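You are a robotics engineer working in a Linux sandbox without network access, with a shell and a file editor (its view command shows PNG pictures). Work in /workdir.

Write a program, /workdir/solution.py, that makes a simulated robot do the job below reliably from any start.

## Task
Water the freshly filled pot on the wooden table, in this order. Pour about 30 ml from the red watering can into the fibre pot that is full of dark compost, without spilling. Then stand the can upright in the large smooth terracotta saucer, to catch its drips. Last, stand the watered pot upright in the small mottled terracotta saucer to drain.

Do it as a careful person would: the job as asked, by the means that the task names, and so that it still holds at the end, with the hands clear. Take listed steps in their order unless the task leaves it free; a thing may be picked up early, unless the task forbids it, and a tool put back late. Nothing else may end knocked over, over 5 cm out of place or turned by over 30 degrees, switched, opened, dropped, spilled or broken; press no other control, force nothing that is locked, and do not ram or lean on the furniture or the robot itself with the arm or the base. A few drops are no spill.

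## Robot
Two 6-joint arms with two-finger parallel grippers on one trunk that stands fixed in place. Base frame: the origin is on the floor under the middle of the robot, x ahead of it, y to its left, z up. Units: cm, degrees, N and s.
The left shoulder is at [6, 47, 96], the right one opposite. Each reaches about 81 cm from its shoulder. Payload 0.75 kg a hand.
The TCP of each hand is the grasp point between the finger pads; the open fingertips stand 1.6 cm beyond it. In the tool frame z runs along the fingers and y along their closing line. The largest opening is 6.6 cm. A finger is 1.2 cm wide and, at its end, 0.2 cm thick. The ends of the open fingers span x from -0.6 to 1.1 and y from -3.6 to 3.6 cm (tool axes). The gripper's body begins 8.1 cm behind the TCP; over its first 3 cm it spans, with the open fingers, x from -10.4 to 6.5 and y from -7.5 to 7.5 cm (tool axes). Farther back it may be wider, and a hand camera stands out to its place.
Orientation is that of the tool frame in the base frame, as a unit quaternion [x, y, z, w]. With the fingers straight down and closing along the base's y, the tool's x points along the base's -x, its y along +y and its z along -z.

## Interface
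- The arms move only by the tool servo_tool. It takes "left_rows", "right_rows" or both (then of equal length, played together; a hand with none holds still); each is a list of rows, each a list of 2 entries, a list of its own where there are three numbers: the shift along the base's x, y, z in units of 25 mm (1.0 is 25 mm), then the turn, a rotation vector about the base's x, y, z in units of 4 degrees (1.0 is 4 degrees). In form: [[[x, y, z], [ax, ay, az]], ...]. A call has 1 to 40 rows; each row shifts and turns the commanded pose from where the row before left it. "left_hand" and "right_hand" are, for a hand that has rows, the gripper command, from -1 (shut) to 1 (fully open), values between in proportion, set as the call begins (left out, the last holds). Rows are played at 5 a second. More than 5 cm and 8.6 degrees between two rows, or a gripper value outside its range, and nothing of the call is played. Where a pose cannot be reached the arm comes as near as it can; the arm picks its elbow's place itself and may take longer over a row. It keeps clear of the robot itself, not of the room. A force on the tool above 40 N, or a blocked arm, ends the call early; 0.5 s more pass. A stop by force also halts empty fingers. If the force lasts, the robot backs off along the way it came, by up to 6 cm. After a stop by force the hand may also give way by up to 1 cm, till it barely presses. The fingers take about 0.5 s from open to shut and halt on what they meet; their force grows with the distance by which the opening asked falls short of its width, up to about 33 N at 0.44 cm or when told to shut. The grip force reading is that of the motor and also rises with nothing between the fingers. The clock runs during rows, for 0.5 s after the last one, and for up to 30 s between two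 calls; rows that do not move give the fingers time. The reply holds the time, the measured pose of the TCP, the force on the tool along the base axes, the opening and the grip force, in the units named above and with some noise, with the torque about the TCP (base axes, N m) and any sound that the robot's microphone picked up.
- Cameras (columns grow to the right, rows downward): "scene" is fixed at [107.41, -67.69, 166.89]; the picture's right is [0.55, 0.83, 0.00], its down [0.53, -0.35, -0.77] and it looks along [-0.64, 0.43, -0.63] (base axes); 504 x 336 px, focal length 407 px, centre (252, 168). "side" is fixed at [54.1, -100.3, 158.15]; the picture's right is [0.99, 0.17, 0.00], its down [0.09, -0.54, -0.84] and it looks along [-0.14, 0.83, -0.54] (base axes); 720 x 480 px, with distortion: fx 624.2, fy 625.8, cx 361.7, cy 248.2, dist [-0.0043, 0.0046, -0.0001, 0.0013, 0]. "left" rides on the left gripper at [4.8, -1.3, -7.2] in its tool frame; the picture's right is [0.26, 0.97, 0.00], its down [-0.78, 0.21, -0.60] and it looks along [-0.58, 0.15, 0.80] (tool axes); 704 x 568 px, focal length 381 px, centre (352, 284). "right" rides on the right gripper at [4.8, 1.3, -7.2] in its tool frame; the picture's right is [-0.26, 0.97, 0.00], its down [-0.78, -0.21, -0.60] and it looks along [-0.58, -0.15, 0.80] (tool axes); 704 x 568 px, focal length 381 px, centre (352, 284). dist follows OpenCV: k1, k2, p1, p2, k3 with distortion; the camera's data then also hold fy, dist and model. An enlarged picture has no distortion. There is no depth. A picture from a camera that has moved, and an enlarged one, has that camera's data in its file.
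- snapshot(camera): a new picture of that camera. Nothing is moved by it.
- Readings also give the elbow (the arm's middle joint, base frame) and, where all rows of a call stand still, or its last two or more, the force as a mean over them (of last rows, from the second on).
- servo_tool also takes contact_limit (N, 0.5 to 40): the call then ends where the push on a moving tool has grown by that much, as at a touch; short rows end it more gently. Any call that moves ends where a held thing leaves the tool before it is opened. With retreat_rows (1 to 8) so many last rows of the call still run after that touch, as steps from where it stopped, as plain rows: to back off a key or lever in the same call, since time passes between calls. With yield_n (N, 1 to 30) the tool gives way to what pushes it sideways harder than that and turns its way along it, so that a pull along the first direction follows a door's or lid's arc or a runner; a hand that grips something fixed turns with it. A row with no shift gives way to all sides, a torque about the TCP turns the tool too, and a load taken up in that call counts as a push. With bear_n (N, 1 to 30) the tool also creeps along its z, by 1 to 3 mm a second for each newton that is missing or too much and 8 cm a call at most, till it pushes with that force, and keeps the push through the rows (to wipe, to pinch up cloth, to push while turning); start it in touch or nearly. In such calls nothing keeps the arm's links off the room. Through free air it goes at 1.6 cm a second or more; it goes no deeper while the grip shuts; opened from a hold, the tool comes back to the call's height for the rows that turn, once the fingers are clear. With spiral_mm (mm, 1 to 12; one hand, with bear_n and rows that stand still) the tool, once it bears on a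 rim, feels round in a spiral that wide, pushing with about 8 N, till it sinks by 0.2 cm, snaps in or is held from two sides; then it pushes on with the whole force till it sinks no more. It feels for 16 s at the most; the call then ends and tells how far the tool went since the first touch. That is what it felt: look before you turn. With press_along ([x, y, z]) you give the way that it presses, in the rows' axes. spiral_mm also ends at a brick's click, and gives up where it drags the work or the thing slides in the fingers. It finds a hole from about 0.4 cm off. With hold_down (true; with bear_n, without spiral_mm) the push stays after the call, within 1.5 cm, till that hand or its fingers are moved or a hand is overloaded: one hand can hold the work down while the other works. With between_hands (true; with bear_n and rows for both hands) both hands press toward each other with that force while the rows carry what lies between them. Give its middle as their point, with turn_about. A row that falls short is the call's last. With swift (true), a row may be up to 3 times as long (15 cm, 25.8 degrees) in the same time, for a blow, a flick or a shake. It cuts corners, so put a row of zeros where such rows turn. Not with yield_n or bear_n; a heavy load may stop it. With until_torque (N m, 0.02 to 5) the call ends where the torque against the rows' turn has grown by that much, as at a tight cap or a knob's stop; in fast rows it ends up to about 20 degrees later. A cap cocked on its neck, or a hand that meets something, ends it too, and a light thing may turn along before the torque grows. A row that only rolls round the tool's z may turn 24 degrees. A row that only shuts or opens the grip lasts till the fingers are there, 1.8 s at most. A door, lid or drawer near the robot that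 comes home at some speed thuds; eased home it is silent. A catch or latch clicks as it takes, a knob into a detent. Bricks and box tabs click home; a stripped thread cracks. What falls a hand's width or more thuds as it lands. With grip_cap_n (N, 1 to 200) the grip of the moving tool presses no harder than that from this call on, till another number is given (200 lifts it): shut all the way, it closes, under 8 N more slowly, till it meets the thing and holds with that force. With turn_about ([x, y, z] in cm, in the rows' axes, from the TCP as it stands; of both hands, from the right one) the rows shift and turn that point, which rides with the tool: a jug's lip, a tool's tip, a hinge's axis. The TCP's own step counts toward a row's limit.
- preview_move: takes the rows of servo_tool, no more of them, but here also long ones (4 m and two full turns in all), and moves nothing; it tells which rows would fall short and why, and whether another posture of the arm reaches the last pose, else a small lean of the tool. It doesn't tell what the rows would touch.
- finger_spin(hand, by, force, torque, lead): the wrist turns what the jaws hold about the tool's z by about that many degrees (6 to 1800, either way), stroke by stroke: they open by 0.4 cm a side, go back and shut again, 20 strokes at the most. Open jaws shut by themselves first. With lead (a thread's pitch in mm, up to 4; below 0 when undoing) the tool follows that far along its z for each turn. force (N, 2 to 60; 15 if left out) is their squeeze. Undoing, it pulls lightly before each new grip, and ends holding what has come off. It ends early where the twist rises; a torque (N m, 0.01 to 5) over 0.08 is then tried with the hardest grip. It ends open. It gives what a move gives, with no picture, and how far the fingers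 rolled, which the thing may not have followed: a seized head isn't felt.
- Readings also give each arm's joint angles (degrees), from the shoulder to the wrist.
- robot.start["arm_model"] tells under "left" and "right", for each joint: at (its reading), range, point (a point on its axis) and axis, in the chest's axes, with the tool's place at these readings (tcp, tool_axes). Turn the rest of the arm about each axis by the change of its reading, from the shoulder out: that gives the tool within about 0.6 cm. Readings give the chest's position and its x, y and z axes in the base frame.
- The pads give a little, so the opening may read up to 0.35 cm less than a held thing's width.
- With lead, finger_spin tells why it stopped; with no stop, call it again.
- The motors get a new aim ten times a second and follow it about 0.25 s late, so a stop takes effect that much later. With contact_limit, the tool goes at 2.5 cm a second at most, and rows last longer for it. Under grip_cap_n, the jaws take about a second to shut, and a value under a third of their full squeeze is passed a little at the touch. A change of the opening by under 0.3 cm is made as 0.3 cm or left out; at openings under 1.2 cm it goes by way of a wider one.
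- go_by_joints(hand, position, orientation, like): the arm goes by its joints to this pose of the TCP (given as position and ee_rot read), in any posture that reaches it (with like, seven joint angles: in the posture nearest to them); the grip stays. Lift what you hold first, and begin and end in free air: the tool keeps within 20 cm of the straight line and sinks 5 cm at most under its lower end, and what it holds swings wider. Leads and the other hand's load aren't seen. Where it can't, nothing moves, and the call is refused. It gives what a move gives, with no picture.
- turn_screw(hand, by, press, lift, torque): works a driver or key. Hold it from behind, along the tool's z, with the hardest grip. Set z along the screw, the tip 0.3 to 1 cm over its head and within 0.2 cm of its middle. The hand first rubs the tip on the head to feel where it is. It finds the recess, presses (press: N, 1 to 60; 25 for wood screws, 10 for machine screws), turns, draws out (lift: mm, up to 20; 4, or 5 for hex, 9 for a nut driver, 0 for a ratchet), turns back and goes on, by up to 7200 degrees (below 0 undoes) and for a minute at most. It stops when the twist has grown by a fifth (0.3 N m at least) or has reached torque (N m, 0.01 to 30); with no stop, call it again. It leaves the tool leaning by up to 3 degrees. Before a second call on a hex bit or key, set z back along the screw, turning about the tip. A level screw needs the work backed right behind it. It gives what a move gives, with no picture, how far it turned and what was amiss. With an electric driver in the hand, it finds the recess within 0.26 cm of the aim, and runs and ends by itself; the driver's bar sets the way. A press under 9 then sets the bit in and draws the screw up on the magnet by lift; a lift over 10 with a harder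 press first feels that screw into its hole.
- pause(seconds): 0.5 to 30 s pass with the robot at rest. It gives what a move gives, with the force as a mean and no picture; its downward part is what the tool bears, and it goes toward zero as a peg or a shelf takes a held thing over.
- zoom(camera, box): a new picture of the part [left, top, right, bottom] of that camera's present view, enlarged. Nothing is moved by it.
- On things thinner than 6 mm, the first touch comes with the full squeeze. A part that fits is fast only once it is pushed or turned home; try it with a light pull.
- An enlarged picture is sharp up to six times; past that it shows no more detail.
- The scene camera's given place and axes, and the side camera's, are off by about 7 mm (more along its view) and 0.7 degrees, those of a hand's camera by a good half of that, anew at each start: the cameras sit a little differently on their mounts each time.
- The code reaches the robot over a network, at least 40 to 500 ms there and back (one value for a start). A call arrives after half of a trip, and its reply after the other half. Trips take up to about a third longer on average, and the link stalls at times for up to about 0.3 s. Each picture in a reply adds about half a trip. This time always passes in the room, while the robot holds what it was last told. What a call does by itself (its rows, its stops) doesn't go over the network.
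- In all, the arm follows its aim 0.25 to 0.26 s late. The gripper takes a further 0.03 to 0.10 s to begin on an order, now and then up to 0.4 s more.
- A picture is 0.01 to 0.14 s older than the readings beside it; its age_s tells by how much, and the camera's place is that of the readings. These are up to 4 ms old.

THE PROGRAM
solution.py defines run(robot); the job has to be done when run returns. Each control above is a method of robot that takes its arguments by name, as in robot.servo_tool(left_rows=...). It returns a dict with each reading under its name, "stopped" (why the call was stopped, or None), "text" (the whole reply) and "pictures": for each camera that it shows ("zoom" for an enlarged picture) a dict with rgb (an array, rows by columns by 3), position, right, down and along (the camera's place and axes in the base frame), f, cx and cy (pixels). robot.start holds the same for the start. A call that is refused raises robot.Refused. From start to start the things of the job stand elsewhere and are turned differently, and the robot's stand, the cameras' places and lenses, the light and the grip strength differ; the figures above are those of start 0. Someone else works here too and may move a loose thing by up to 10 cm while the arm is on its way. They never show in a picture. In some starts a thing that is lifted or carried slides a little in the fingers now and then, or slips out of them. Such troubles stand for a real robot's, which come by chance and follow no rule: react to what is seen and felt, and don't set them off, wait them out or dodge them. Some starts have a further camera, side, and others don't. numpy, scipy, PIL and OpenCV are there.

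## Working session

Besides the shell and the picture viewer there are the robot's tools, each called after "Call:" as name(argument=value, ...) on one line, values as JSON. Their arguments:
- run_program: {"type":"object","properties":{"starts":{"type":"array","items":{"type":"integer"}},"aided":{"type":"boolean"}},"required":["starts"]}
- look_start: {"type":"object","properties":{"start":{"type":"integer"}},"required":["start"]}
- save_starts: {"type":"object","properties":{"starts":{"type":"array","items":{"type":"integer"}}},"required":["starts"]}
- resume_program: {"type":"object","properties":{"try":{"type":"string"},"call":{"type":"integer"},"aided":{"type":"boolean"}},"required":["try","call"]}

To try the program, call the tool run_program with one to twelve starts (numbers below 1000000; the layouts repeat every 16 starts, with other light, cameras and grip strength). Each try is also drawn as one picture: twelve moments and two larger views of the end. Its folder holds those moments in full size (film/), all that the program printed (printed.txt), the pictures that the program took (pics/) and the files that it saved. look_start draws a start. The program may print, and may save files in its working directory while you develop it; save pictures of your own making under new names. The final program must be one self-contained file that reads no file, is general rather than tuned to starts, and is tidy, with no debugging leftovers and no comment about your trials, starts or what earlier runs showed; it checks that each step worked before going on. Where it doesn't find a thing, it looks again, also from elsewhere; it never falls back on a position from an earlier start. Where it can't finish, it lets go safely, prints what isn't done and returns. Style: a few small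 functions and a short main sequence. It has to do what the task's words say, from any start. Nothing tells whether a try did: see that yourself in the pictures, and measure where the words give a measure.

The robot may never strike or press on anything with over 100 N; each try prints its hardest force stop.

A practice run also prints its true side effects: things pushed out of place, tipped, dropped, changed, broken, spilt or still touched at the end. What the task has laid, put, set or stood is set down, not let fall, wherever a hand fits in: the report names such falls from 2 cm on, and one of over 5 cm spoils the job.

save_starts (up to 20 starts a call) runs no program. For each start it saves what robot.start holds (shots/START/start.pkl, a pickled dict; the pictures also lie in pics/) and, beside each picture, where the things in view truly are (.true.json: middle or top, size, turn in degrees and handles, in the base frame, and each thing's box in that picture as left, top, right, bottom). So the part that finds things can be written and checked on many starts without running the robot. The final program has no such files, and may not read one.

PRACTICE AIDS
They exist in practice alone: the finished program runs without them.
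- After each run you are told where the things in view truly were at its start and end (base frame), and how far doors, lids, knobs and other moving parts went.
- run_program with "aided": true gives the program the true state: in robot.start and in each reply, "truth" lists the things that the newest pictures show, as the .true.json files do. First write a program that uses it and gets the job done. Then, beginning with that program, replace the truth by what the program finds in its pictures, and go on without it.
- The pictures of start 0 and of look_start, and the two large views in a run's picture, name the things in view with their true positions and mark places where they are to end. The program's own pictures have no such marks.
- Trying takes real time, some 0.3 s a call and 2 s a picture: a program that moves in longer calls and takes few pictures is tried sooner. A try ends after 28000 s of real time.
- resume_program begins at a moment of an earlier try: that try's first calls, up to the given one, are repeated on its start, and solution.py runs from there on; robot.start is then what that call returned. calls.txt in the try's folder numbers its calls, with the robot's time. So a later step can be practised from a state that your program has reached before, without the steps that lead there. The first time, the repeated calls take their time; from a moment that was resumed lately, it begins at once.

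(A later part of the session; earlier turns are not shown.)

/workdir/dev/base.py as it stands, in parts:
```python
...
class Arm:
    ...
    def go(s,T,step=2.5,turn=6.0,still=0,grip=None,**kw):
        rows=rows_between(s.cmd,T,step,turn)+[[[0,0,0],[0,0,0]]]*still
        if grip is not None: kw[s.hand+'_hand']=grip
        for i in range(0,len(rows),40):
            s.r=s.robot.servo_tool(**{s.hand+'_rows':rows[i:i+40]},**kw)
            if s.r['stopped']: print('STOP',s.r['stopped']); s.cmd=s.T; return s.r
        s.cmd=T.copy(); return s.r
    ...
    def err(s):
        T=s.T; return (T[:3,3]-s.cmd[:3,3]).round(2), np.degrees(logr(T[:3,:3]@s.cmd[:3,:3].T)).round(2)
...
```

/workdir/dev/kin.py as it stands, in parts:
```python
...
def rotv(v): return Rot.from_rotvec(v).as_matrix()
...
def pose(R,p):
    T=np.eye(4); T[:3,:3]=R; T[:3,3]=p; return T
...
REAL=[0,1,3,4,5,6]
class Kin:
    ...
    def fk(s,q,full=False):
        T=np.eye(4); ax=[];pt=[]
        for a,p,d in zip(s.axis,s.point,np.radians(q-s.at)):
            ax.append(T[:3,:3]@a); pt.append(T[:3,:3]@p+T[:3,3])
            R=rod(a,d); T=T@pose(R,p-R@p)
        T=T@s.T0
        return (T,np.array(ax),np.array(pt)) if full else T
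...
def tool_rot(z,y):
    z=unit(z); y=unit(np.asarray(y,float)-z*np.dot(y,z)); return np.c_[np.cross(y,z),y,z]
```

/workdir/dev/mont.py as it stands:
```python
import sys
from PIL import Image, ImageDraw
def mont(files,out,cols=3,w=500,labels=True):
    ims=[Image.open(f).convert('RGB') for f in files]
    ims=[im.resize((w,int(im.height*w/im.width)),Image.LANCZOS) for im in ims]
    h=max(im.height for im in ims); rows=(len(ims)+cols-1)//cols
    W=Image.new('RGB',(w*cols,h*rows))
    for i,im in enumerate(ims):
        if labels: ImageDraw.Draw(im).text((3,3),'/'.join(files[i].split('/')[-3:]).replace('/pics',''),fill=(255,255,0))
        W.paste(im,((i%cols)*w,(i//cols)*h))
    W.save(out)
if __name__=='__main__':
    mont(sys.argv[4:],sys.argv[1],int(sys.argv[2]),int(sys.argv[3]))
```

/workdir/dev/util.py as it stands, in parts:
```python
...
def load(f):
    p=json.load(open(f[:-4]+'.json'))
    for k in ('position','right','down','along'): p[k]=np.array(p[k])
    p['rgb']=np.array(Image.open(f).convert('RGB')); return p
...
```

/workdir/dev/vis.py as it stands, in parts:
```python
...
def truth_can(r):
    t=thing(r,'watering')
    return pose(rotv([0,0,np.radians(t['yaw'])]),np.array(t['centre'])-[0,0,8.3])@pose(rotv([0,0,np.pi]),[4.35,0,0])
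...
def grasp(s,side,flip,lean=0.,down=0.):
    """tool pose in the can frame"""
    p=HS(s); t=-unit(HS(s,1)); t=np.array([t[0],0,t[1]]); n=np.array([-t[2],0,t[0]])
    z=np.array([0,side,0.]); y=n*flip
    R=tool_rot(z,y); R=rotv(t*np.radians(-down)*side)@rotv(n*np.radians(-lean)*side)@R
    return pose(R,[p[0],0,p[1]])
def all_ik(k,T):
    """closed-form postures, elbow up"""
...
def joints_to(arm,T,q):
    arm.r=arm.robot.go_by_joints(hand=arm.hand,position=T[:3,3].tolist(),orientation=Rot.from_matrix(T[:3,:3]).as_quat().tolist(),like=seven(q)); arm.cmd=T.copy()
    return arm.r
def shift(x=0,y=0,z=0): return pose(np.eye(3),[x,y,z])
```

Call:
run_program(starts=[3], aided=true)

```text
start 3: the program ran to its end; ended at 32 s after 31 calls; force stops 0; side effects: none; picture: runs/005_start3/film.png
truly, at the start (base frame, cm): small watering can middle [62.0, -25.3, 93.3], turned 90.0 degrees; filled fibre pot middle [58.7, 5.4, 89.5], turned 136.0 degrees; plant saucer middle [46.9, -25.2, 86.4], turned 77.0 degrees; plant saucer middle [61.5, 24.6, 86.0], turned 8.0 degrees; plant mister trigger middle [47.3, -89.5, 103.0], turned to -0.0 degrees (shut 0.0, open 20.0); wooden plant label middle [47.9, 19.6, 85.7], turned 165.0 degrees; wooden plant label middle [48.0, 19.6, 85.5], turned 165.0 degrees; wooden plant label middle [47.9, 19.6, 85.3], turned 165.0 degrees; wooden plant label middle [47.9, 19.6, 85.1], turned 166.0 degrees; plant mister middle [50.0, -88.0, 96.2], turned 30.0 degrees; wooden pot tamper middle [47.0, 35.0, 88.3], turned 90.0 degrees; bamboo tray middle [61.6, 5.4, 86.1], turned 92.0 degrees
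truly, at the end (base frame, cm): small watering can middle [62.8, -25.4, 93.3], turned 79.0 degrees; filled fibre pot middle [58.7, 5.4, 89.5], turned 136.0 degrees; plant saucer middle [46.9, -25.2, 86.4], turned 77.0 degrees; plant saucer middle [61.5, 24.6, 86.0], turned 8.0 degrees; empty fibre pot middle [71.5, -40.0, 87.9], turned 130.0 degrees; basil seed packet middle [84.0, -20.5, 85.1], its own corners [[89.1, -25.0, 85.0], [89.8, -17.0, 85.0], [78.9, -16.0, 85.0], [78.2, -24.0, 85.0]], 100% lying open; bamboo tray middle [61.6, 5.4, 86.1], turned 92.0 degrees; dill seed packet middle [84.5, -30.2, 85.1], its own corners [[90.2, -33.9, 85.0], [89.8, -25.9, 85.0], [78.8, -26.5, 85.0], [79.2, -34.5, 85.0]], 100% lying open; wooden plant label middle [47.9, 19.6, 85.7], turned 165.0 degrees; wooden plant label middle [48.0, 19.6, 85.5], turned 165.0 degrees; wooden plant label middle [47.9, 19.6, 85.3], turned 165.0 degrees; wooden plant label middle [47.9, 19.6, 85.1], turned 166.0 degrees; parsley seed packet middle [84.3, -40.0, 85.1], its own corners [[89.7, -44.2, 85.0], [89.9, -36.2, 85.0], [78.9, -35.8, 85.0], [78.7, -43.8, 85.0]], 100% lying open; perlite packet middle [95.3, -20.0, 86.3], turned 90.0 degrees; wooden pot tamper middle [47.0, 35.0, 88.3], turned 90.0 degrees
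truly, parts that move: plant mister trigger turns from 0 (shut) to 20 (open) degrees: -0 at the start, -0 to -0 on the way, -0 at the end
[-0.05, -0.28, -0.17]
right_grip_width: 0.0
right_grasp_force: 24.9
right_joint angles: [38.2, 30.1, 0.0, 93.1, 61.5, -49.1, 25.0]
right_elbow: [21.9, -34.51, 118.99]
right joints allow a turn about the tool's z of: [150.0, -200.0]
chest position: [-0.01, 0.01, 95.98]
chest axes: [[1.0, 0.0, 0.0], [0.0, 1.0, 0.0], [0.0, 0.0, 1.0]]
lifted t 19.4 err [-0.09 -0.02 -3.34] [-1.69  2.76 -0.11] q [38.2, 30.1, 0.0, 93.1, 61.5, -49.1, 25.0] 
    seen [ 62.2  -20.37  89.14] ypr [-83.46   0.35   5.9 ] 0.02 131
{'name': 'small watering can', 'centre': [62.8, -25.4, 93.3], 'size': [25.2, 8.2, 16.6], 'yaw': 79.0, 'tilt': 0, 'foot_top_z': [85.0, 101.6], 'handles': [[63.8, -19.9, 100.9]]}
lifted t 22.4 err [ 0.23  0.19 -3.45] [-1.8   2.88 -0.12] q [38.1, 26.2, 0.0, 89.1, 68.2, -45.7, 15.1] 
    seen [ 61.44 -18.27  92.71] ypr [-82.57   7.96  -4.83] 0.0 128
tilt 5 t 24.7 err [ 0.25  0.2  -3.31] [-1.9   2.44 -0.06] q [38.2, 26.1, 0.0, 89.0, 68.3, -45.7, 19.8] 
    seen [ 61.38 -16.86  92.98] ypr [-82.71  12.72  -4.23] 0.0 126
   inhand [  6.01 -12.47   0.07] ypr [-154.91  -11.3    86.5 ] {'name': 'small watering can', 'centre': [62.8, -25.4, 93.3], 'size': [25.2, 8.2, 16.6], 'yaw': 79.0, 'tilt': 0, 'foot_top_z': [85.0, 101.6], 'handles': [[63.8, -19.9, 100.9]]}
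tilt 10 t 27.1 err [ 0.24  0.27 -3.19] [-2.17  2.76  0.1 ] q [38.1, 25.8, 0.0, 88.8, 69.2, -45.0, 23.6] 
    seen [ 61.24 -15.56  93.33] ypr [-83.37  17.42  -3.97] 0.0 127
   inhand [  6.15 -12.53   0.01] ypr [-154.94  -10.66   86.68] {'name': 'small watering can', 'centre': [62.8, -25.4, 93.3], 'size': [25.2, 8.2, 16.6], 'yaw': 79.0, 'tilt': 0, 'foot_top_z': [85.0, 101.6], 'handles': [[63.8, -19.9, 100.9]]}
tilt 15 t 29.6 err [ 0.25  0.31 -3.04] [-1.78  2.49  0.16] q [38.1, 25.7, 0.0, 88.7, 69.1, -44.7, 28.9] 
    seen [ 61.18 -13.49  94.2 ] ypr [-82.47  20.8   -4.2 ] 0.0 121
   inhand [  6.93 -12.26  -0.2 ] ypr [-156.91  -11.37   85.6 ] {'name': 'small watering can', 'centre': [62.8, -25.4, 93.3], 'size': [25.2, 8.2, 16.6], 'yaw': 79.0, 'tilt': 0, 'foot_top_z': [85.0, 101.6], 'handles': [[63.8, -19.9, 100.9]]}
tilt 20 t 32.1 err [ 0.24  0.32 -2.93] [-1.62  2.57  0.09] q [38.1, 25.5, 0.0, 88.6, 69.9, -44.3, 33.2] 
    seen [ 61.1  -12.97  94.4 ] ypr [-83.89  26.94  -3.15] 0.0 125
   inhand [  6.31 -12.77  -0.21] ypr [-155.89  -10.12   86.43] {'name': 'small watering can', 'centre': [62.8, -25.4, 93.3], 'size': [25.2, 8.2, 16.6], 'yaw': 79.0, 'tilt': 0, 'foot_top_z': [85.0, 101.6], 'handles': [[63.8, -19.9, 100.9]]}
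```

```bash
cd /workdir; grep -E "^(far|back|closed|lifted|    seen|STOP)" runs/005_start3/printed.txt | head -20; python3 dev/mont.py my/a.png 4 400 runs/005_start3/pics/0[0-2][1-9]*_{right,zoom}.png runs/005_start3/pics/010*png 2>&1 | tail -1; ls runs/005_start3/pics/*.png
```

```text
far t 4.0 err [ 0.11  0.04 -0.13] [ 0.16  0.16 -0.08] q [55.2, 7.9, 0.0, 114.7, 69.7, -61.1, 21.5] 
    seen [ 60.83 -23.52  84.49] ypr [-93.22   0.52  -1.32] 0.73 180
back 16 t 5.9 err [-0.03 -0.01 -0.23] [ 0.21  0.42 -0.29] q [55.5, 17.8, 0.0, 119.3, 63.7, -67.2, 36.2] 
    seen [ 61.12 -23.8   84.85] ypr [-93.5    0.13  -0.69] 0.72 210
back 12 t 7.5 err [-0.34 -0.08 -0.77] [-0.2   0.71 -0.28] q [50.7, 21.3, 0.0, 114.4, 60.4, -63.4, 36.1] 
    seen [ 61.15 -23.53  84.91] ypr [-93.48   0.32  -0.68] 0.71 216
back 8 t 9.0 err [-0.37 -0.14 -0.85] [-0.13  0.89 -0.24] q [46.2, 24.9, 0.0, 108.1, 57.6, -59.1, 35.3] 
    seen [ 61.25 -23.24  84.96] ypr [-93.46   0.58  -0.4 ] 0.7 193
back 5 t 10.9 err [-0.27  0.06 -0.97] [-0.54  0.99  0.43] q [42.6, 26.5, 0.0, 104.9, 58.2, -57.3, 34.0] 
    seen [ 61.22 -23.03  84.96] ypr [-93.33   0.61  -0.65] 0.68 165
back 2.5 t 12.7 err [-0.35 -0.16 -0.89] [-0.23  1.01 -0.2 ] q [40.4, 28.9, 0.0, 100.1, 58.0, -54.7, 32.7] 
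    seen [ 61.29 -22.92  84.93] ypr [-93.52   0.62  -0.55] 0.66 157
back 0 t 14.4 err [-0.38  0.09 -0.77] [-0.29  0.85  0.2 ] q [38.4, 32.0, 0.0, 94.5, 57.4, -52.1, 31.3] 
    seen [ 62.81 -22.94  84.9 ] ypr [-103.99    0.53   -0.79] 0.62 132
closed t 16.8 err [-0.24  0.   -1.08] [-0.23  1.21 -0.14] q [38.3, 32.4, 0.0, 94.2, 57.8, -52.0, 31.1] 
    seen [ 61.61 -22.41  84.93] ypr [-94.     2.15  -8.24] 0.11 153
lifted t 19.4 err [-0.09 -0.02 -3.34] [-1.69  2.76 -0.11] q [38.2, 30.1, 0.0, 93.1, 61.5, -49.1, 25.0] 
    seen [ 62.2  -20.37  89.14] ypr [-83.46   0.35   5.9 ] 0.02 131
lifted t 22.4 err [ 0.23  0.19 -3.45] [-1.8   2.88 -0.12] q [38.1, 26.2, 0.0, 89.1, 68.2, -45.7, 15.1] 
    seen [ 61.44 -18.27  92.71] ypr [-82.57   7.96  -4.83] 0.0 128
FileNotFoundError: [Errno 2] No such file or directory: 'runs/005_start3/pics/010*png'
runs/005_start3/pics/000_left.png
runs/005_start3/pics/000_right.png
runs/005_start3/pics/000_scene.png
runs/005_start3/pics/000_side.png
runs/005_start3/pics/002_right.png
runs/005_start3/pics/005_right.png
runs/005_start3/pics/007_right.png
runs/005_start3/pics/009_right.png
runs/005_start3/pics/011_right.png
runs/005_start3/pics/014_right.png
runs/005_start3/pics/016_right.png
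runs/005_start3/pics/017_zoom.png
runs/005_start3/pics/020_right.png
runs/005_start3/pics/022_right.png
runs/005_start3/pics/023_zoom.png
runs/005_start3/pics/026_right.png
runs/005_start3/pics/028_right.png
runs/005_start3/pics/030_right.png
runs/005_start3/pics/033_right.png
runs/005_start3/pics/035_right.png
runs/005_start3/pics/036_zoom.png
```

```bash
cd /workdir; P=runs/005_start3/pics; python3 dev/mont.py my/a.png 3 500 $P/002_right.png $P/005_right.png $P/009_right.png $P/011_right.png $P/014_right.png $P/016_right.png $P/017_zoom.png $P/020_right.png $P/023_zoom.png
```

```text
(no output)
```

View /workdir/my/a.png

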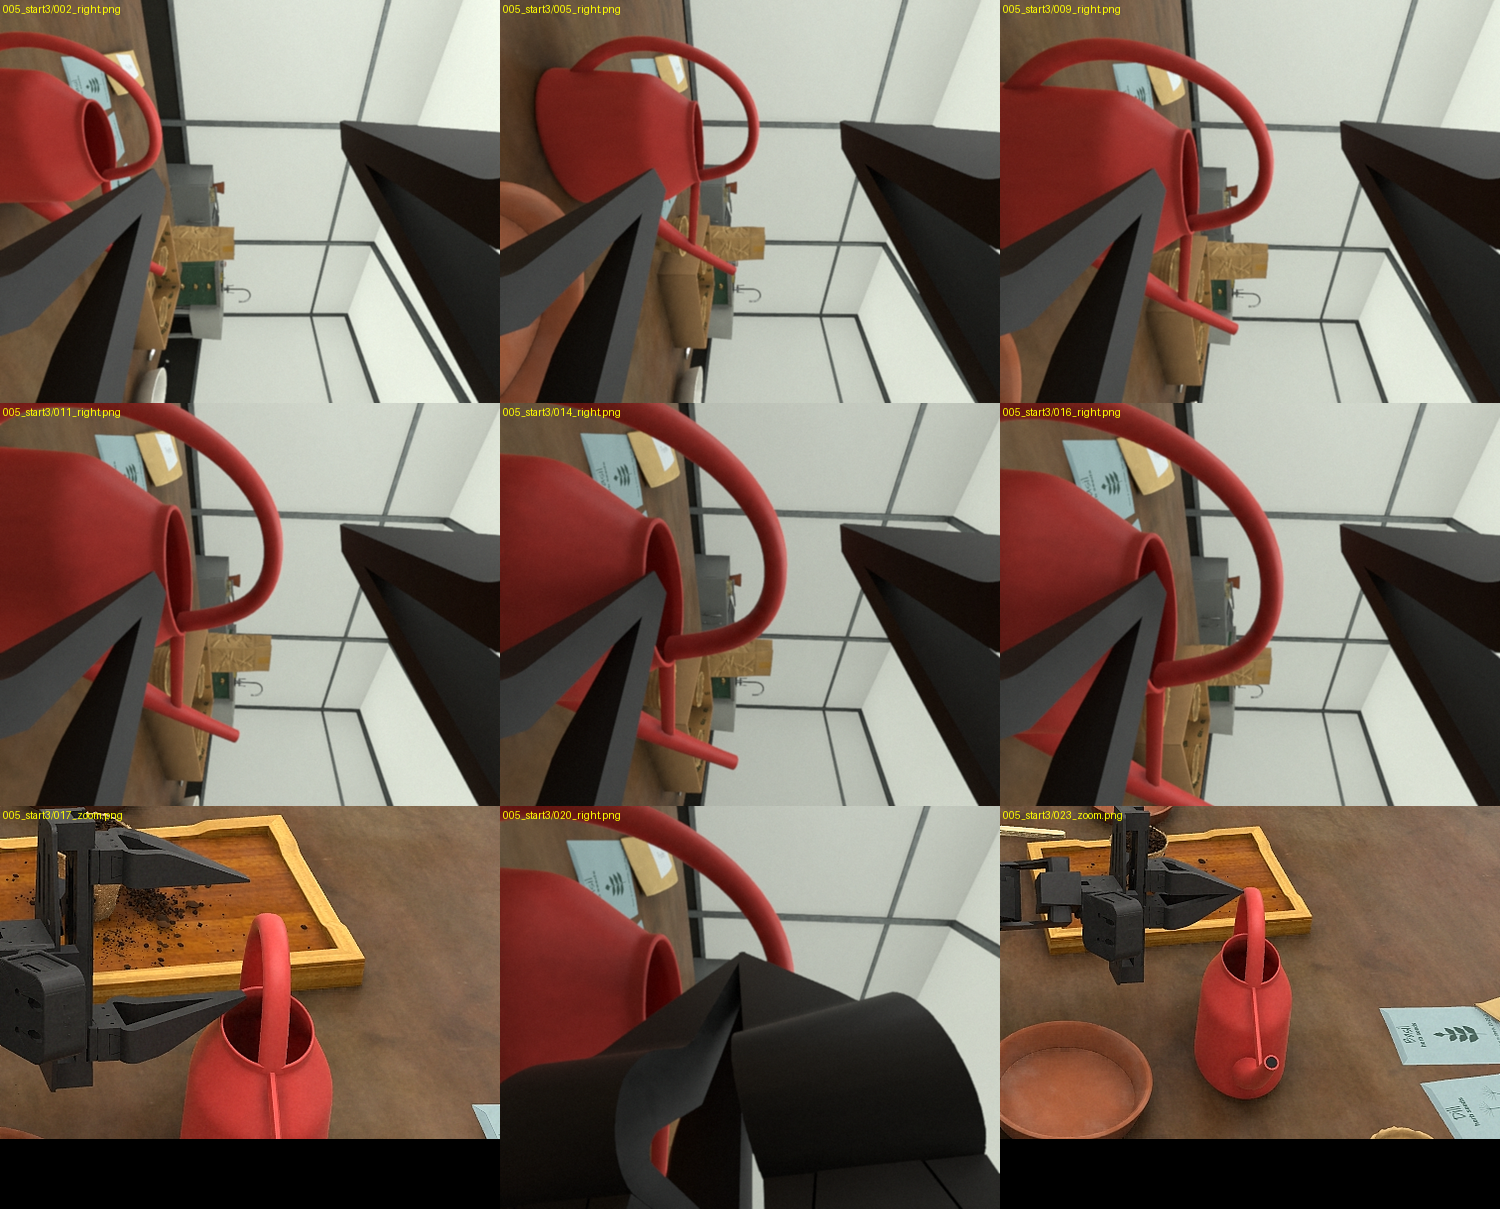

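```bash
cd /workdir; cat > dev/p3.py <<'E'
np.set_printoptions(suppress=True,linewidth=200,precision=2)
def run(robot):
    s=robot.start; k=Kin(s,'right'); a=Arm(robot,'right')
    C=truth_can(s); g=grasp(3.7,1,1)
    def near(T,q): return min(all_ik(k,T),key=lambda x:abs(x-q).max())
    P=shift(z=10)@C@g; q=np.array([39,33,91,55,-50,31.])
    joints_to(a,P,near(P,q))
    def log(tag):
        qc=near(a.cmd,q); qm=near(a.T,q); print(f'{tag:8s}',a.r['time'],*a.err(),'qc',qc,'dq',qm-qc)
    log('start')
    a.r=robot.pause(seconds=2); log('pause')
    a.go(a.cmd); log('zero')
    for ax in (2,0,1):
        for d in [.5]*4+[-.5]*7+[3,3,-3,-3]:
            v=np.zeros(3); v[ax]=d; a.go(shift(*v)@a.cmd); log(f'{"xyz"[ax]}{d}')
        a.r=robot.pause(seconds=2); log('pause')
    for d in [.5]*4+[-.5]*6+[5,-5]:
        a.go(a.cmd@pose(rotv([0,0,np.radians(d)]),[0,0,0])); log(f'roll{d}')
    a.go(a.cmd,grip=0,still=3); log('grip')
    a.go(a.cmd,grip=-1,still=3); log('grip')
    a.go(shift(z=4)@a.cmd,step=.7,still=3); log('up4')
    a.go(shift(z=-4)@a.cmd,step=.7,still=3); log('down4')
    joints_to(a,a.cmd,near(a.cmd,q)); log('joints')
    joints_to(a,shift(z=.5)@a.cmd,near(a.cmd,q)); log('joints')
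    joints_to(a,shift(z=2)@a.cmd,near(a.cmd,q)); log('joints')
    a.go(a.cmd); log('zero')
    a.go(shift(z=-.5)@a.cmd); log('z-.5')
E
cat dev/kin.py dev/base.py dev/vis.py dev/p3.py > solution.py
```

```text
(no output)
```

Call:
run_program(starts=[3], aided=true)

```text
start 3: the program ran to its end; ended at 74 s after 72 calls; force stops 0; side effects: none; picture: runs/006_start3/film.png
truly, at the start (base frame, cm): small watering can middle [62.0, -25.3, 93.3], turned 90.0 degrees; filled fibre pot middle [58.7, 5.4, 89.5], turned 136.0 degrees; plant saucer middle [46.9, -25.2, 86.4], turned 77.0 degrees; plant saucer middle [61.5, 24.6, 86.0], turned 8.0 degrees; plant mister trigger middle [47.3, -89.5, 103.0], turned to -0.0 degrees (shut 0.0, open 20.0); wooden plant label middle [47.9, 19.6, 85.7], turned 165.0 degrees; wooden plant label middle [48.0, 19.6, 85.5], turned 165.0 degrees; wooden plant label middle [47.9, 19.6, 85.3], turned 165.0 degrees; wooden plant label middle [47.9, 19.6, 85.1], turned 166.0 degrees; plant mister middle [50.0, -88.0, 96.2], turned 30.0 degrees; wooden pot tamper middle [47.0, 35.0, 88.3], turned 90.0 degrees; bamboo tray middle [61.6, 5.4, 86.1], turned 92.0 degrees
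truly, at the end (base frame, cm): small watering can middle [62.0, -25.3, 93.3], turned 90.0 degrees; filled fibre pot middle [58.7, 5.4, 89.5], turned 136.0 degrees; plant saucer middle [46.9, -25.2, 86.4], turned 77.0 degrees; plant saucer middle [61.5, 24.6, 86.0], turned 8.0 degrees; bamboo tray middle [61.6, 5.4, 86.1], turned 92.0 degrees; empty fibre pot middle [71.5, -40.0, 87.9], turned 130.0 degrees; basil seed packet middle [84.0, -20.5, 85.1], its own corners [[89.1, -25.0, 85.0], [89.8, -17.0, 85.0], [78.9, -16.0, 85.0], [78.2, -24.0, 85.0]], 100% lying open; wooden plant label middle [47.9, 19.6, 85.7], turned 165.0 degrees; wooden plant label middle [48.0, 19.6, 85.5], turned 165.0 degrees; wooden plant label middle [47.9, 19.6, 85.3], turned 165.0 degrees; dill seed packet middle [84.5, -30.2, 85.1], its own corners [[90.2, -33.9, 85.0], [89.8, -25.9, 85.0], [78.8, -26.5, 85.0], [79.2, -34.5, 85.0]], 100% lying open; wooden plant label middle [47.9, 19.6, 85.1], turned 166.0 degrees; parsley seed packet middle [84.3, -40.0, 85.1], its own corners [[89.7, -44.2, 85.0], [89.9, -36.2, 85.0], [78.9, -35.8, 85.0], [78.7, -43.8, 85.0]], 100% lying open; wooden pot tamper middle [47.0, 35.0, 88.3], turned 90.0 degrees; perlite packet middle [95.3, -20.0, 86.3], turned 90.0 degrees
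truly, parts that move: plant mister trigger turns from 0 (shut) to 20 (open) degrees: -0 at the start, -0 to -0 on the way, -0 at the end
] [-1.68  2.19 -0.04] qc [ 38.49  21.91  92.26  62.75 -44.43  21.49] dq [ 0.04  2.25  0.48  0.13 -0.03 -0.08]
roll-0.5 56.6 [ 0.26  0.2  -2.74] [-1.29  2.3  -0.07] qc [ 38.49  21.91  92.26  62.75 -44.43  20.99] dq [0.01 2.2  0.5  0.28 0.05 0.18]
roll-0.5 57.4 [ 0.24  0.17 -2.78] [-1.38  2.4  -0.21] qc [ 38.49  21.91  92.26  62.75 -44.43  20.49] dq [ 0.05  2.2   0.51  0.54 -0.03 -0.07]
roll-0.5 58.1 [ 0.26  0.17 -2.69] [-1.22  2.19 -0.07] qc [ 38.49  21.91  92.26  62.75 -44.43  19.99] dq [-0.01  2.16  0.55  0.13  0.    0.37]
roll-0.5 58.9 [ 0.24  0.17 -2.71] [-1.3   2.29 -0.21] qc [ 38.49  21.91  92.26  62.75 -44.43  19.49] dq [ 0.05  2.17  0.49  0.45 -0.08  0.04]
roll-0.5 59.9 [ 0.24  0.28 -2.7 ] [-1.21  2.38  0.05] qc [ 38.49  21.91  92.26  62.75 -44.43  18.99] dq [0.07 2.15 0.43 0.43 0.21 0.1 ]
roll-0.5 60.7 [ 0.25  0.27 -2.64] [-1.18  2.27  0.06] qc [ 38.49  21.91  92.26  62.75 -44.43  18.49] dq [0.05 2.13 0.41 0.3  0.18 0.19]
roll5    61.5 [ 0.24  0.28 -2.62] [-1.77  2.26  0.16] qc [ 38.49  21.91  92.26  62.75 -44.43  23.49] dq [ 0.03  2.08  0.46  0.21  0.26 -0.34]
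roll-5   62.2 [ 0.25  0.26 -2.61] [-1.18  2.27  0.06] qc [ 38.49  21.91  92.26  62.75 -44.43  18.49] dq [0.04 2.1  0.41 0.33 0.21 0.15]
grip     63.8 [ 0.27  0.23 -2.55] [-1.34  2.32 -0.  ] qc [ 38.49  21.91  92.26  62.75 -44.43  18.49] dq [ 0.01  2.05  0.32  0.54  0.26 -0.25]
grip     65.4 [ 0.28  0.22 -2.51] [-1.34  2.32 -0.  ] qc [ 38.49  21.91  92.26  62.75 -44.43  18.49] dq [-0.    2.02  0.29  0.59  0.3  -0.32]
up4      67.8 [ 0.43  0.26 -3.28] [-1.76  2.82 -0.14] qc [ 38.49  19.19  88.36  69.23 -41.73   9.64] dq [-0.04  2.46  0.79  0.44  0.04 -0.07]
down4    70.2 [ 0.16  0.2  -0.36] [-0.01  0.68  0.3 ] qc [ 38.49  21.91  92.26  62.75 -44.43  18.49] dq [-0.03  0.41 -0.42  0.52  0.67 -0.39]
joints   71.0 [ 0.13  0.12 -0.5 ] [-0.01  0.78  0.17] qc [ 38.49  21.91  92.26  62.75 -44.43  18.49] dq [-0.04  0.42 -0.21  0.53  0.53 -0.26]
joints   71.8 [ 0.13  0.07 -1.13] [-0.41  1.04 -0.04] qc [ 38.49  21.53  91.83  63.49 -44.06  17.46] dq [-0.02  0.86  0.21  0.25  0.1   0.07]
joints   72.7 [ 0.29  0.18 -3.1 ] [-1.7   2.54 -0.04] qc [ 38.49  20.12  89.95  66.66 -42.68  13.11] dq [-0.04  2.22  1.02  0.01  0.01  0.31]
zero     73.4 [ 0.31  0.17 -3.05] [-1.7   2.64 -0.17] qc [ 38.49  20.12  89.95  66.66 -42.68  13.11] dq [-0.02  2.22  0.84  0.42  0.   -0.1 ]
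z-.5     74.2 [ 0.3   0.22 -2.44] [-1.18  2.27  0.06] qc [ 38.49  20.45  90.45  65.84 -43.01  14.23] dq [-0.04  1.84  0.46  0.5   0.34 -0.12]
```

```bash
cd /workdir; cat $(ls -d runs/* | tail -1)/printed.txt | sed 's/qc \[[^]]*\]//' | tr -s ' '
```

```text
start 3.7 [ 0.03 -0.1 -0.96] [-0.78 0.91 0.28] dq [-0.21 0.25 0.89 -0.33 0.43 0.17]
pause 6.2 [ 0.04 -0.08 -0.97] [-0.67 0.79 0.29] dq [-0.21 0.31 0.88 -0.55 0.36 0.48]
zero 7.0 [ 0.04 -0.07 -0.96] [-0.67 0.79 0.29] dq [-0.2 0.32 0.86 -0.52 0.36 0.44]
z0.5 7.8 [ 0.02 -0.1 -1.51] [-0.77 1.21 -0. ] dq [-0.11 0.63 1.16 -0.32 0.01 0.59]
z0.5 8.6 [ 0.1 -0.05 -1.87] [-0.9 1.67 -0.07] dq [-0.11 0.94 1.06 0.11 0.09 0.27]
z0.5 9.4 [ 0.14 0.02 -2.17] [-0.94 1.83 -0.15] dq [-0.04 1.24 1.05 0.12 -0.07 0.41]
z0.5 10.2 [ 0.14 0.07 -2.63] [-1.12 2.12 -0.13] dq [ 0. 1.49 1.37 -0.06 -0.15 0.72]
z-0.5 11.0 [ 0.12 0.15 -1.99] [-0.94 1.73 -0.02] dq [0.06 1.22 0.8 0.26 0.01 0.13]
z-0.5 11.7 [ 0.13 0.21 -1.35] [-0.38 1.39 0.03] dq [ 0.09 0.96 0.16 0.72 0.19 -0.21]
z-0.5 12.5 [ 0.13 0.24 -0.73] [-0.09 0.79 0.29] dq [ 0.03 0.64 -0.13 0.34 0.42 -0.02]
z-0.5 13.3 [ 0.06 0.19 -0.54] [0.09 0.73 0.24] dq [ 0.05 0.4 -0.08 0.48 0.4 -0.06]
z-0.5 14.1 [-0.03 0.12 -0.4 ] [0.09 0.73 0.24] dq [ 0.06 0.1 0.13 0.56 0.44 -0.18]
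z-0.5 15.1 [ 0.03 0.15 -0.42] [0.09 0.73 0.24] dq [ 0.04 0.23 -0.05 0.58 0.48 -0.22]
z-0.5 15.8 [-0.02 0.09 -0.41] [0.16 0.55 0.21] dq [0.03 0.15 0.19 0.2 0.3 0.22]
z3 16.8 [ 0.19 0.19 -3.38] [-1.71 2.61 0.03] dq [ 0.02 2.09 1.57 -0.33 -0.09 0.83]
z3 17.8 [ 0.36 0.34 -3.44] [-1.82 2.72 0.02] dq [ 0.04 2.19 1.4 -0.1 -0.04 0.5 ]
z-3 18.8 [ 0.05 0.17 -1.22] [-0.31 1.25 0.23] dq [0.05 0.65 0.51 0.34 0.32 0.16]
z-3 19.7 [-0.06 0.09 -0.36] [0.27 0.66 0.19] dq [0.07 0.03 0.2 0.49 0.37 0.06]
pause 22.3 [-0.06 0.07 -0.52] [0.04 0.66 0.19] dq [0.05 0.13 0.37 0.22 0.27 0.2 ]
x0.5 23.1 [-0.23 -0.09 -1.16] [-0.31 1.22 -0. ] dq [ 0.09 0.12 1.31 0.18 -0.02 0.44]
x0.5 23.9 [-0.17 0.01 -1.12] [-0.36 1.05 0.08] dq [ 0.11 0.28 1.06 0.01 -0.03 0.46]
x0.5 24.6 [-0.18 0. -1.08] [-0.36 1.05 0.08] dq [ 0.11 0.21 1.09 0.04 -0.01 0.4 ]
x0.5 25.4 [-0.2 0. -1.21] [-0.36 1.05 0.08] dq [ 0.12 0.27 1.26 -0.18 -0.11 0.7 ]
x-0.5 26.2 [ 0.29 0. -1.31] [-0.31 1.12 0.13] dq [-0.26 1.03 0.13 -0.05 0.44 0.43]
x-0.5 26.9 [ 0.36 0.14 -2.1 ] [-0.9 1.8 0.03] dq [-0.15 1.75 0.05 0.33 0.35 -0.03]
x-0.5 27.7 [ 0.53 0.27 -2.75] [-1.19 2.33 0.13] dq [-0.19 2.48 -0.2 0.42 0.57 -0.09]
x-0.5 28.5 [ 0.51 0.3 -2.93] [-1.3 2.45 0.11] dq [-0.15 2.61 -0.1 0.38 0.49 -0.01]
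x-0.5 29.3 [ 0.46 0.24 -2.92] [-1.48 2.38 0.06] dq [-0.15 2.52 0.12 0.22 0.37 0.02]
x-0.5 30.1 [ 0.54 0.35 -2.93] [-1.48 2.38 0.06] dq [-0.12 2.77 -0.24 0.37 0.39 -0.14]
x-0.5 30.8 [ 0.54 0.28 -2.94] [-1.3 2.45 0.11] dq [-0.21 2.68 -0.07 0.26 0.53 0.17]
x3 31.8 [-0.3 0.08 -1.15] [-0.43 1.1 0.02] dq [ 0.29 0.2 1.23 0.18 -0.25 0.31]
x3 32.8 [-0.34 -0.07 -1.24] [-0.49 1.18 0.18] dq [ 0.1 -0.16 1.93 -0.42 -0.05 0.87]
x-3 33.8 [ 0.73 0.27 -3.18] [-1.3 2.58 0.21] dq [-0.35 2.99 -0.44 0.26 0.77 0.04]
x-3 34.8 [ 0.65 0.18 -2.9 ] [-1.3 2.32 0.02] dq [-0.36 2.75 -0.19 0.1 0.51 0.26]
pause 37.3 [ 0.56 0.13 -2.94] [-1.3 2.32 0.02] dq [-0.34 2.61 0.14 -0.04 0.42 0.48]
y0.5 38.1 [ 0.3 -0.02 -2.92] [-1.48 2.51 0.16] dq [-0.32 1.96 1.02 -0.1 0.54 0.51]
y0.5 39.0 [ 0.15 -0.01 -2.34] [-1.07 1.99 0.18] dq [-0.19 1.41 1.08 -0.16 0.38 0.65]
y0.5 39.7 [ 0.03 -0.03 -1.66] [-0.65 1.59 0.18] dq [-0.11 0.78 0.99 0.09 0.39 0.45]
y0.5 40.5 [-0.02 -0.16 -1.2 ] [-0.49 1.18 0.18] dq [-0.19 0.29 1.13 -0.12 0.38 0.54]
y-0.5 41.3 [ 0.07 0.29 -1.16] [-0.47 1.17 0.06] dq [ 0.19 0.97 -0.07 0.67 0.15 -0.34]
y-0.5 42.1 [ 0.19 0.35 -1.62] [-0.6 1.39 0.03] dq [ 0.16 1.51 -0.17 0.54 0.1 -0.1 ]
y-0.5 42.9 [ 0.35 0.48 -1.94] [-0.78 1.56 -0.05] dq [ 0.19 2.12 -0.62 0.67 0.03 -0.27]
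y-0.5 43.6 [ 0.42 0.46 -2.69] [-1.41 2.07 -0.07] dq [ 0.12 2.68 -0.33 0.47 0. -0.23]
y-0.5 44.4 [ 0.38 0.48 -2.73] [-1.3 2.19 -0.08] dq [ 0.19 2.66 -0.28 0.62 -0.02 -0.21]
y-0.5 45.2 [ 0.34 0.42 -2.65] [-1.3 2.09 0.05] dq [ 0.13 2.46 -0.01 0.27 0.05 0.05]
y-0.5 46.0 [ 0.3 0.48 -2.7 ] [-1.19 2.2 0.03] dq [ 0.23 2.5 -0.02 0.47 0. 0.03]
y3 47.1 [-0.05 -0.02 -1.08] [-0.56 1.23 0.11] dq [-0.02 0.35 0.75 0.38 0.32 -0.09]
y3 48.1 [-0.07 -0.24 -1.07] [-0.67 1.12 0.13] dq [-0.19 0.01 1.36 -0.04 0.35 0.3 ]
y-3 49.1 [ 0.41 0.43 -2.8 ] [-1.41 2.2 0.03] dq [ 0.05 2.62 -0.19 0.46 0.19 -0.13]
y-3 50.0 [ 0.32 0.31 -2.77] [-1.24 2.14 -0.02] dq [ 0.06 2.44 0.27 0.07 -0.05 0.41]
pause 52.6 [ 0.28 0.27 -2.8 ] [-1.41 2.2 0.03] dq [0.04 2.34 0.46 0.01 0.01 0.32]
roll0.5 53.4 [ 0.28 0.26 -2.79] [-1.4 2.16 0.11] dq [-0. 2.31 0.53 -0.17 0.05 0.49]
roll0.5 54.2 [ 0.27 0.24 -2.76] [-1.6 2.2 0.05] dq [ 0.01 2.26 0.52 -0. 0.06 0.12]
roll0.5 55.0 [ 0.27 0.23 -2.74] [-1.41 2.19 -0.05] dq [ 0.03 2.27 0.46 0.13 -0.03 0.21]
roll0.5 55.8 [ 0.26 0.23 -2.73] [-1.68 2.19 -0.04] dq [ 0.04 2.25 0.48 0.13 -0.03 -0.08]
roll-0.5 56.6 [ 0.26 0.2 -2.74] [-1.29 2.3 -0.07] dq [0.01 2.2 0.5 0.28 0.05 0.18]
roll-0.5 57.4 [ 0.24 0.17 -2.78] [-1.38 2.4 -0.21] dq [ 0.05 2.2 0.51 0.54 -0.03 -0.07]
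roll-0.5 58.1 [ 0.26 0.17 -2.69] [-1.22 2.19 -0.07] dq [-0.01 2.16 0.55 0.13 0. 0.37]
roll-0.5 58.9 [ 0.24 0.17 -2.71] [-1.3 2.29 -0.21] dq [ 0.05 2.17 0.49 0.45 -0.08 0.04]
roll-0.5 59.9 [ 0.24 0.28 -2.7 ] [-1.21 2.38 0.05] dq [0.07 2.15 0.43 0.43 0.21 0.1 ]
roll-0.5 60.7 [ 0.25 0.27 -2.64] [-1.18 2.27 0.06] dq [0.05 2.13 0.41 0.3 0.18 0.19]
roll5 61.5 [ 0.24 0.28 -2.62] [-1.77 2.26 0.16] dq [ 0.03 2.08 0.46 0.21 0.26 -0.34]
roll-5 62.2 [ 0.25 0.26 -2.61] [-1.18 2.27 0.06] dq [0.04 2.1 0.41 0.33 0.21 0.15]
grip 63.8 [ 0.27 0.23 -2.55] [-1.34 2.32 -0. ] dq [ 0.01 2.05 0.32 0.54 0.26 -0.25]
grip 65.4 [ 0.28 0.22 -2.51] [-1.34 2.32 -0. ] dq [-0. 2.02 0.29 0.59 0.3 -0.32]
up4 67.8 [ 0.43 0.26 -3.28] [-1.76 2.82 -0.14] dq [-0.04 2.46 0.79 0.44 0.04 -0.07]
down4 70.2 [ 0.16 0.2 -0.36] [-0.01 0.68 0.3 ] dq [-0.03 0.41 -0.42 0.52 0.67 -0.39]
joints 71.0 [ 0.13 0.12 -0.5 ] [-0.01 0.78 0.17] dq [-0.04 0.42 -0.21 0.53 0.53 -0.26]
joints 71.8 [ 0.13 0.07 -1.13] [-0.41 1.04 -0.04] dq [-0.02 0.86 0.21 0.25 0.1 0.07]
joints 72.7 [ 0.29 0.18 -3.1 ] [-1.7 2.54 -0.04] dq [-0.04 2.22 1.02 0.01 0.01 0.31]
zero 73.4 [ 0.31 0.17 -3.05] [-1.7 2.64 -0.17] dq [-0.02 2.22 0.84 0.42 0. -0.1 ]
z-.5 74.2 [ 0.3 0.22 -2.44] [-1.18 2.27 0.06] dq [-0.04 1.84 0.46 0.5 0.34 -0.12]
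```

```bash
cd /workdir; cat > dev/p4.py <<'E'
def run(robot):
    s=robot.start; rng=np.random.default_rng(int(s['left_position'][0]*100)); log=[]
    for hand,sy in (('right',-1),('left',1)):
        k=Kin(s,hand); a=Arm(robot,hand); home=a.cmd.copy(); qh=np.array(s[hand+'_joint angles'])[REAL]
        for rep in range(5):
            while True:
                r=rng.uniform(36,72); az=np.radians(rng.uniform(5,40))*-sy; p=np.array([6+r*np.cos(az),47*sy+r*np.sin(az),rng.uniform(119,124)])
                al=az+np.radians(rng.uniform(-60,60)); pit=np.radians(rng.choice([0,0,40,60]))
                z=[np.cos(al)*np.cos(pit),np.sin(al)*np.cos(pit),-np.sin(pit)]
                T=pose(tool_rot(z,[-np.sin(al),np.cos(al),0])@rotv([0,0,np.radians(rng.uniform(-90,90))]),p)
                qs=[q for q in all_ik(k,T) if abs(q[3])<100 and 25<abs(q[4])<95 and q[2]>35 and abs(q[5])<160]
                if qs: break
            q=qs[0]
            try: joints_to(a,T,q)
            except robot.Refused as e: print(e); continue
            sg=np.ones(6)
            for i in range(5):
                sg=rng.choice([-1,1],6)
                for d in (-2.5*sg,2.5*sg):
                    a.go(k.fk(q+d),step=1.5,turn=3,still=1)
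                log.append(dict(hand=hand,qc=q+d,sg=sg,qm=np.array(a.r[hand+'_joint angles'])[REAL],T=a.T,stop=a.r['stopped']))
        joints_to(a,home,qh)
    pickle.dump(log,open('log.pkl','wb'))
E
cat dev/kin.py dev/base.py dev/vis.py dev/p4.py > solution.py
```

```text
(no output)
```

Call:
run_program(starts=[0,21,38], aided=true)

```text
start 0: the program ran to its end; ended at 204 s after 102 calls; force stops 0; side effects: none; picture: runs/007_start0/film.png
truly, at the start (base frame, cm): small watering can middle [66.8, -15.3, 93.3], turned -114.0 degrees; filled fibre pot middle [58.7, 10.4, 89.5], turned 136.0 degrees; plant saucer middle [46.1, -28.2, 86.4], turned -178.0 degrees; plant saucer middle [58.6, 27.7, 86.0], turned -180.0 degrees; plant mister middle [50.0, -83.0, 96.2], turned 30.0 degrees; wooden plant label middle [47.9, 24.6, 85.7], turned 165.0 degrees; wooden plant label middle [48.0, 24.6, 85.5], turned 165.0 degrees; wooden plant label middle [47.9, 24.6, 85.3], turned 165.0 degrees; wooden plant label middle [47.9, 24.6, 85.1], turned 166.0 degrees; bamboo tray middle [61.6, 10.4, 86.1], turned 92.0 degrees; wooden pot tamper middle [47.0, 40.0, 88.3], turned 90.0 degrees
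truly, at the end (base frame, cm): small watering can middle [66.8, -15.3, 93.3], turned -114.0 degrees; filled fibre pot middle [58.7, 10.4, 89.5], turned 136.0 degrees; plant saucer middle [46.1, -28.2, 86.4], turned -178.0 degrees; plant saucer middle [58.6, 27.7, 86.0], turned -180.0 degrees; plant mister middle [50.0, -83.0, 96.2], turned 30.0 degrees; wooden plant label middle [47.9, 24.6, 85.7], turned 165.0 degrees; wooden plant label middle [48.0, 24.6, 85.5], turned 165.0 degrees; wooden plant label middle [47.9, 24.6, 85.3], turned 165.0 degrees; wooden plant label middle [47.9, 24.6, 85.1], turned 166.0 degrees; bamboo tray middle [61.6, 10.4, 86.1], turned 92.0 degrees; wooden pot tamper middle [47.0, 40.0, 88.3], turned 90.0 degrees
it found no way there; nothing moved

start 21: the program ran to its end; ended at 193 s after 102 calls; force stops 0; side effects: none; picture: runs/007_start21/film.png
truly, at the start (base frame, cm): small watering can middle [60.1, -20.5, 93.3], turned 103.0 degrees; filled fibre pot middle [53.7, 5.4, 89.5], turned 136.0 degrees; plant saucer middle [42.6, -13.9, 86.4], turned 175.0 degrees; plant saucer middle [55.0, 23.0, 86.0], turned 90.0 degrees; wooden plant label middle [42.9, 19.6, 85.7], turned 165.0 degrees; wooden plant label middle [43.0, 19.6, 85.5], turned 165.0 degrees; wooden plant label middle [42.9, 19.6, 85.3], turned 165.0 degrees; wooden plant label middle [42.9, 19.6, 85.1], turned 166.0 degrees; wooden pot tamper middle [42.0, 35.0, 88.3], turned 90.0 degrees; plant mister middle [45.0, -88.0, 96.2], turned 30.0 degrees; bamboo tray middle [56.6, 5.4, 86.1], turned 92.0 degrees; empty fibre pot middle [42.5, 45.0, 87.9], turned 150.0 degrees; steel seed scoop middle [60.5, 33.5, 85.4], turned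 -5.0 degrees
truly, at the end (base frame, cm): small watering can middle [60.1, -20.5, 93.3], turned 103.0 degrees; filled fibre pot middle [53.7, 5.4, 89.5], turned 136.0 degrees; plant saucer middle [42.6, -13.9, 86.4], turned 175.0 degrees; plant saucer middle [55.0, 23.0, 86.0], turned 90.0 degrees; wooden plant label middle [42.9, 19.6, 85.7], turned 165.0 degrees; wooden plant label middle [43.0, 19.6, 85.5], turned 165.0 degrees; wooden plant label middle [42.9, 19.6, 85.3], turned 165.0 degrees; wooden plant label middle [42.9, 19.6, 85.1], turned 166.0 degrees; wooden pot tamper middle [42.0, 35.0, 88.3], turned 90.0 degrees; plant mister middle [45.0, -88.0, 96.2], turned 30.0 degrees; bamboo tray middle [56.6, 5.4, 86.1], turned 92.0 degrees; empty fibre pot middle [42.5, 45.0, 87.9], turned 150.0 degrees; steel seed scoop middle [60.5, 33.5, 85.4], turned -5.0 degrees
it found no way there; nothing moved

start 38: the program ran to its end; ended at 235 s after 112 calls; force stops 0; side effects: none; picture: runs/007_start38/film.png
truly, at the start (base frame, cm): small watering can middle [62.0, -30.3, 93.3], turned 90.0 degrees; filled fibre pot middle [58.7, 0.4, 89.5], turned 136.0 degrees; plant saucer middle [46.5, -32.6, 86.4], turned 176.0 degrees; plant saucer middle [64.1, 18.8, 86.0], turned -156.0 degrees; wooden plant label middle [47.9, 14.6, 85.7], turned 165.0 degrees; wooden plant label middle [48.0, 14.6, 85.5], turned 165.0 degrees; wooden plant label middle [47.9, 14.6, 85.3], turned 165.0 degrees; wooden plant label middle [47.9, 14.6, 85.1], turned 166.0 degrees; plant mister trigger middle [47.3, -94.5, 103.0], turned to -0.0 degrees (shut 0.0, open 20.0); wooden pot tamper middle [47.0, 30.0, 88.3], turned 90.0 degrees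; plant mister middle [50.0, -93.0, 96.2], turned 30.0 degrees; bamboo tray middle [61.6, 0.4, 86.1], turned 92.0 degrees
truly, at the end (base frame, cm): small watering can middle [62.0, -30.3, 93.3], turned 90.0 degrees; filled fibre pot middle [58.7, 0.4, 89.5], turned 136.0 degrees; plant saucer middle [46.5, -32.6, 86.4], turned 176.0 degrees; plant saucer middle [64.1, 18.8, 86.0], turned -156.0 degrees; wooden plant label middle [47.9, 14.6, 85.7], turned 165.0 degrees; wooden plant label middle [48.0, 14.6, 85.5], turned 165.0 degrees; wooden plant label middle [47.9, 14.6, 85.3], turned 165.0 degrees; wooden plant label middle [47.9, 14.6, 85.1], turned 166.0 degrees; plant mister trigger middle [47.3, -94.5, 103.0], turned to -0.0 degrees (shut 0.0, open 20.0); wooden pot tamper middle [47.0, 30.0, 88.3], turned 90.0 degrees; plant mister middle [50.0, -93.0, 96.2], turned 30.0 degrees; bamboo tray middle [61.6, 0.4, 86.1], turned 92.0 degrees
truly, parts that move: plant mister trigger turns from 0 (shut) to 20 (open) degrees: -0 at the start, -0 to -0 on the way, -0 at the end
```

```bash
cd /workdir/dev; cat > t5.py <<'E'
exec(open('kin.py').read()+open('base.py').read()+open('vis.py').read())
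import glob
np.set_printoptions(suppress=True,linewidth=200,precision=3)
st=pickle.load(open('../shots/0/start.pkl','rb')); K={h:Kin(st,h) for h in ('left','right')}
def tau(k,q):
    T,ax,pt=k.fk(q,True)
    el,wr=pt[2],pt[4]
    ms=[(0.8,pt[1]+.67*(el-pt[1]),1),(0.7,(el+wr)/2,2),(0.9,wr+9*T[:3,2],4)]
    return np.array([sum(m*9.81*np.dot(ax[j],np.cross((p-pt[j])/100,[0,0,-1])) for m,p,l in ms if l>=j) for j in range(6)])
for f in sorted(glob.glob('../runs/007*/log.pkl')):
    L=pickle.load(open(f,'rb'))
    for h in K:
        l=[x for x in L if x['hand']==h and not x['stop']]
        t=np.array([tau(K[h],x['qm']) for x in l]); d=np.array([x['qm']-x['qc'] for x in l]); sg=np.array([x['sg'] for x in l])
        print(f[8:-8],h,len(l),'tau2 range',t[:,1].min().round(1),t[:,1].max().round(1))
        for j in range(6):
            A=np.c_[t[:,j],-sg[:,j]*abs(t[:,j]),-sg[:,j]] if j in (1,2,3,4) else -sg[:,j:j+1]
            c=np.linalg.lstsq(A,d[:,j],rcond=None)[0]; print('   j',j+1,c,'rms',(d[:,j]-A@c).std().round(2))
E
python3 t5.py
```

```text
007_start0 left 20 tau2 range 3.6 8.4
   j 1 [0.118] rms 0.08
   j 2 [0.175 0.058 0.591] rms 0.22
   j 3 [ 0.154 -1.271  5.273] rms 0.4
   j 4 [ 0.517  0.586 -0.256] rms 0.13
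   j 5 [-0.779 -0.169  0.19 ] rms 0.19
   j 6 [0.079] rms 0.23
007_start0 right 25 tau2 range 2.4 7.0
   j 1 [0.115] rms 0.12
   j 2 [0.185 0.108 0.291] rms 0.13
   j 3 [ 0.101 -0.308  1.731] rms 0.2
   j 4 [0.485 0.069 0.085] rms 0.29
   j 5 [ 0.107 -0.369  0.335] rms 0.17
   j 6 [0.269] rms 0.27
007_start21 left 25 tau2 range 2.9 7.1
   j 1 [0.147] rms 0.11
   j 2 [0.203 0.098 0.41 ] rms 0.16
   j 3 [ 0.074  0.448 -1.375] rms 0.19
   j 4 [ 0.563 -0.167  0.274] rms 0.14
   j 5 [0.453 0.271 0.222] rms 0.18
   j 6 [0.152] rms 0.22
007_start21 right 20 tau2 range 3.4 6.5
   j 1 [0.19] rms 0.11
   j 2 [0.18  0.025 0.803] rms 0.16
   j 3 [ 0.103  0.511 -1.663] rms 0.28
   j 4 [ 0.552 -1.289  0.898] rms 0.24
   j 5 [0.47  0.32  0.178] rms 0.19
   j 6 [0.069] rms 0.29
007_start38 left 25 tau2 range 2.9 8.5
   j 1 [0.1] rms 0.09
   j 2 [0.19  0.091 0.441] rms 0.12
   j 3 [ 0.101  0.139 -0.139] rms 0.2
   j 4 [ 0.455  0.494 -0.08 ] rms 0.21
   j 5 [0.109 0.099 0.16 ] rms 0.17
   j 6 [0.153] rms 0.26
007_start38 right 25 tau2 range 2.3 7.6
   j 1 [0.085] rms 0.11
   j 2 [0.182 0.097 0.341] rms 0.09
   j 3 [0.102 0.067 0.177] rms 0.17
   j 4 [ 0.795 -0.017  0.097] rms 0.18
   j 5 [ 0.361 -0.077  0.281] rms 0.23
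   j 6 [0.081] rms 0.23
```

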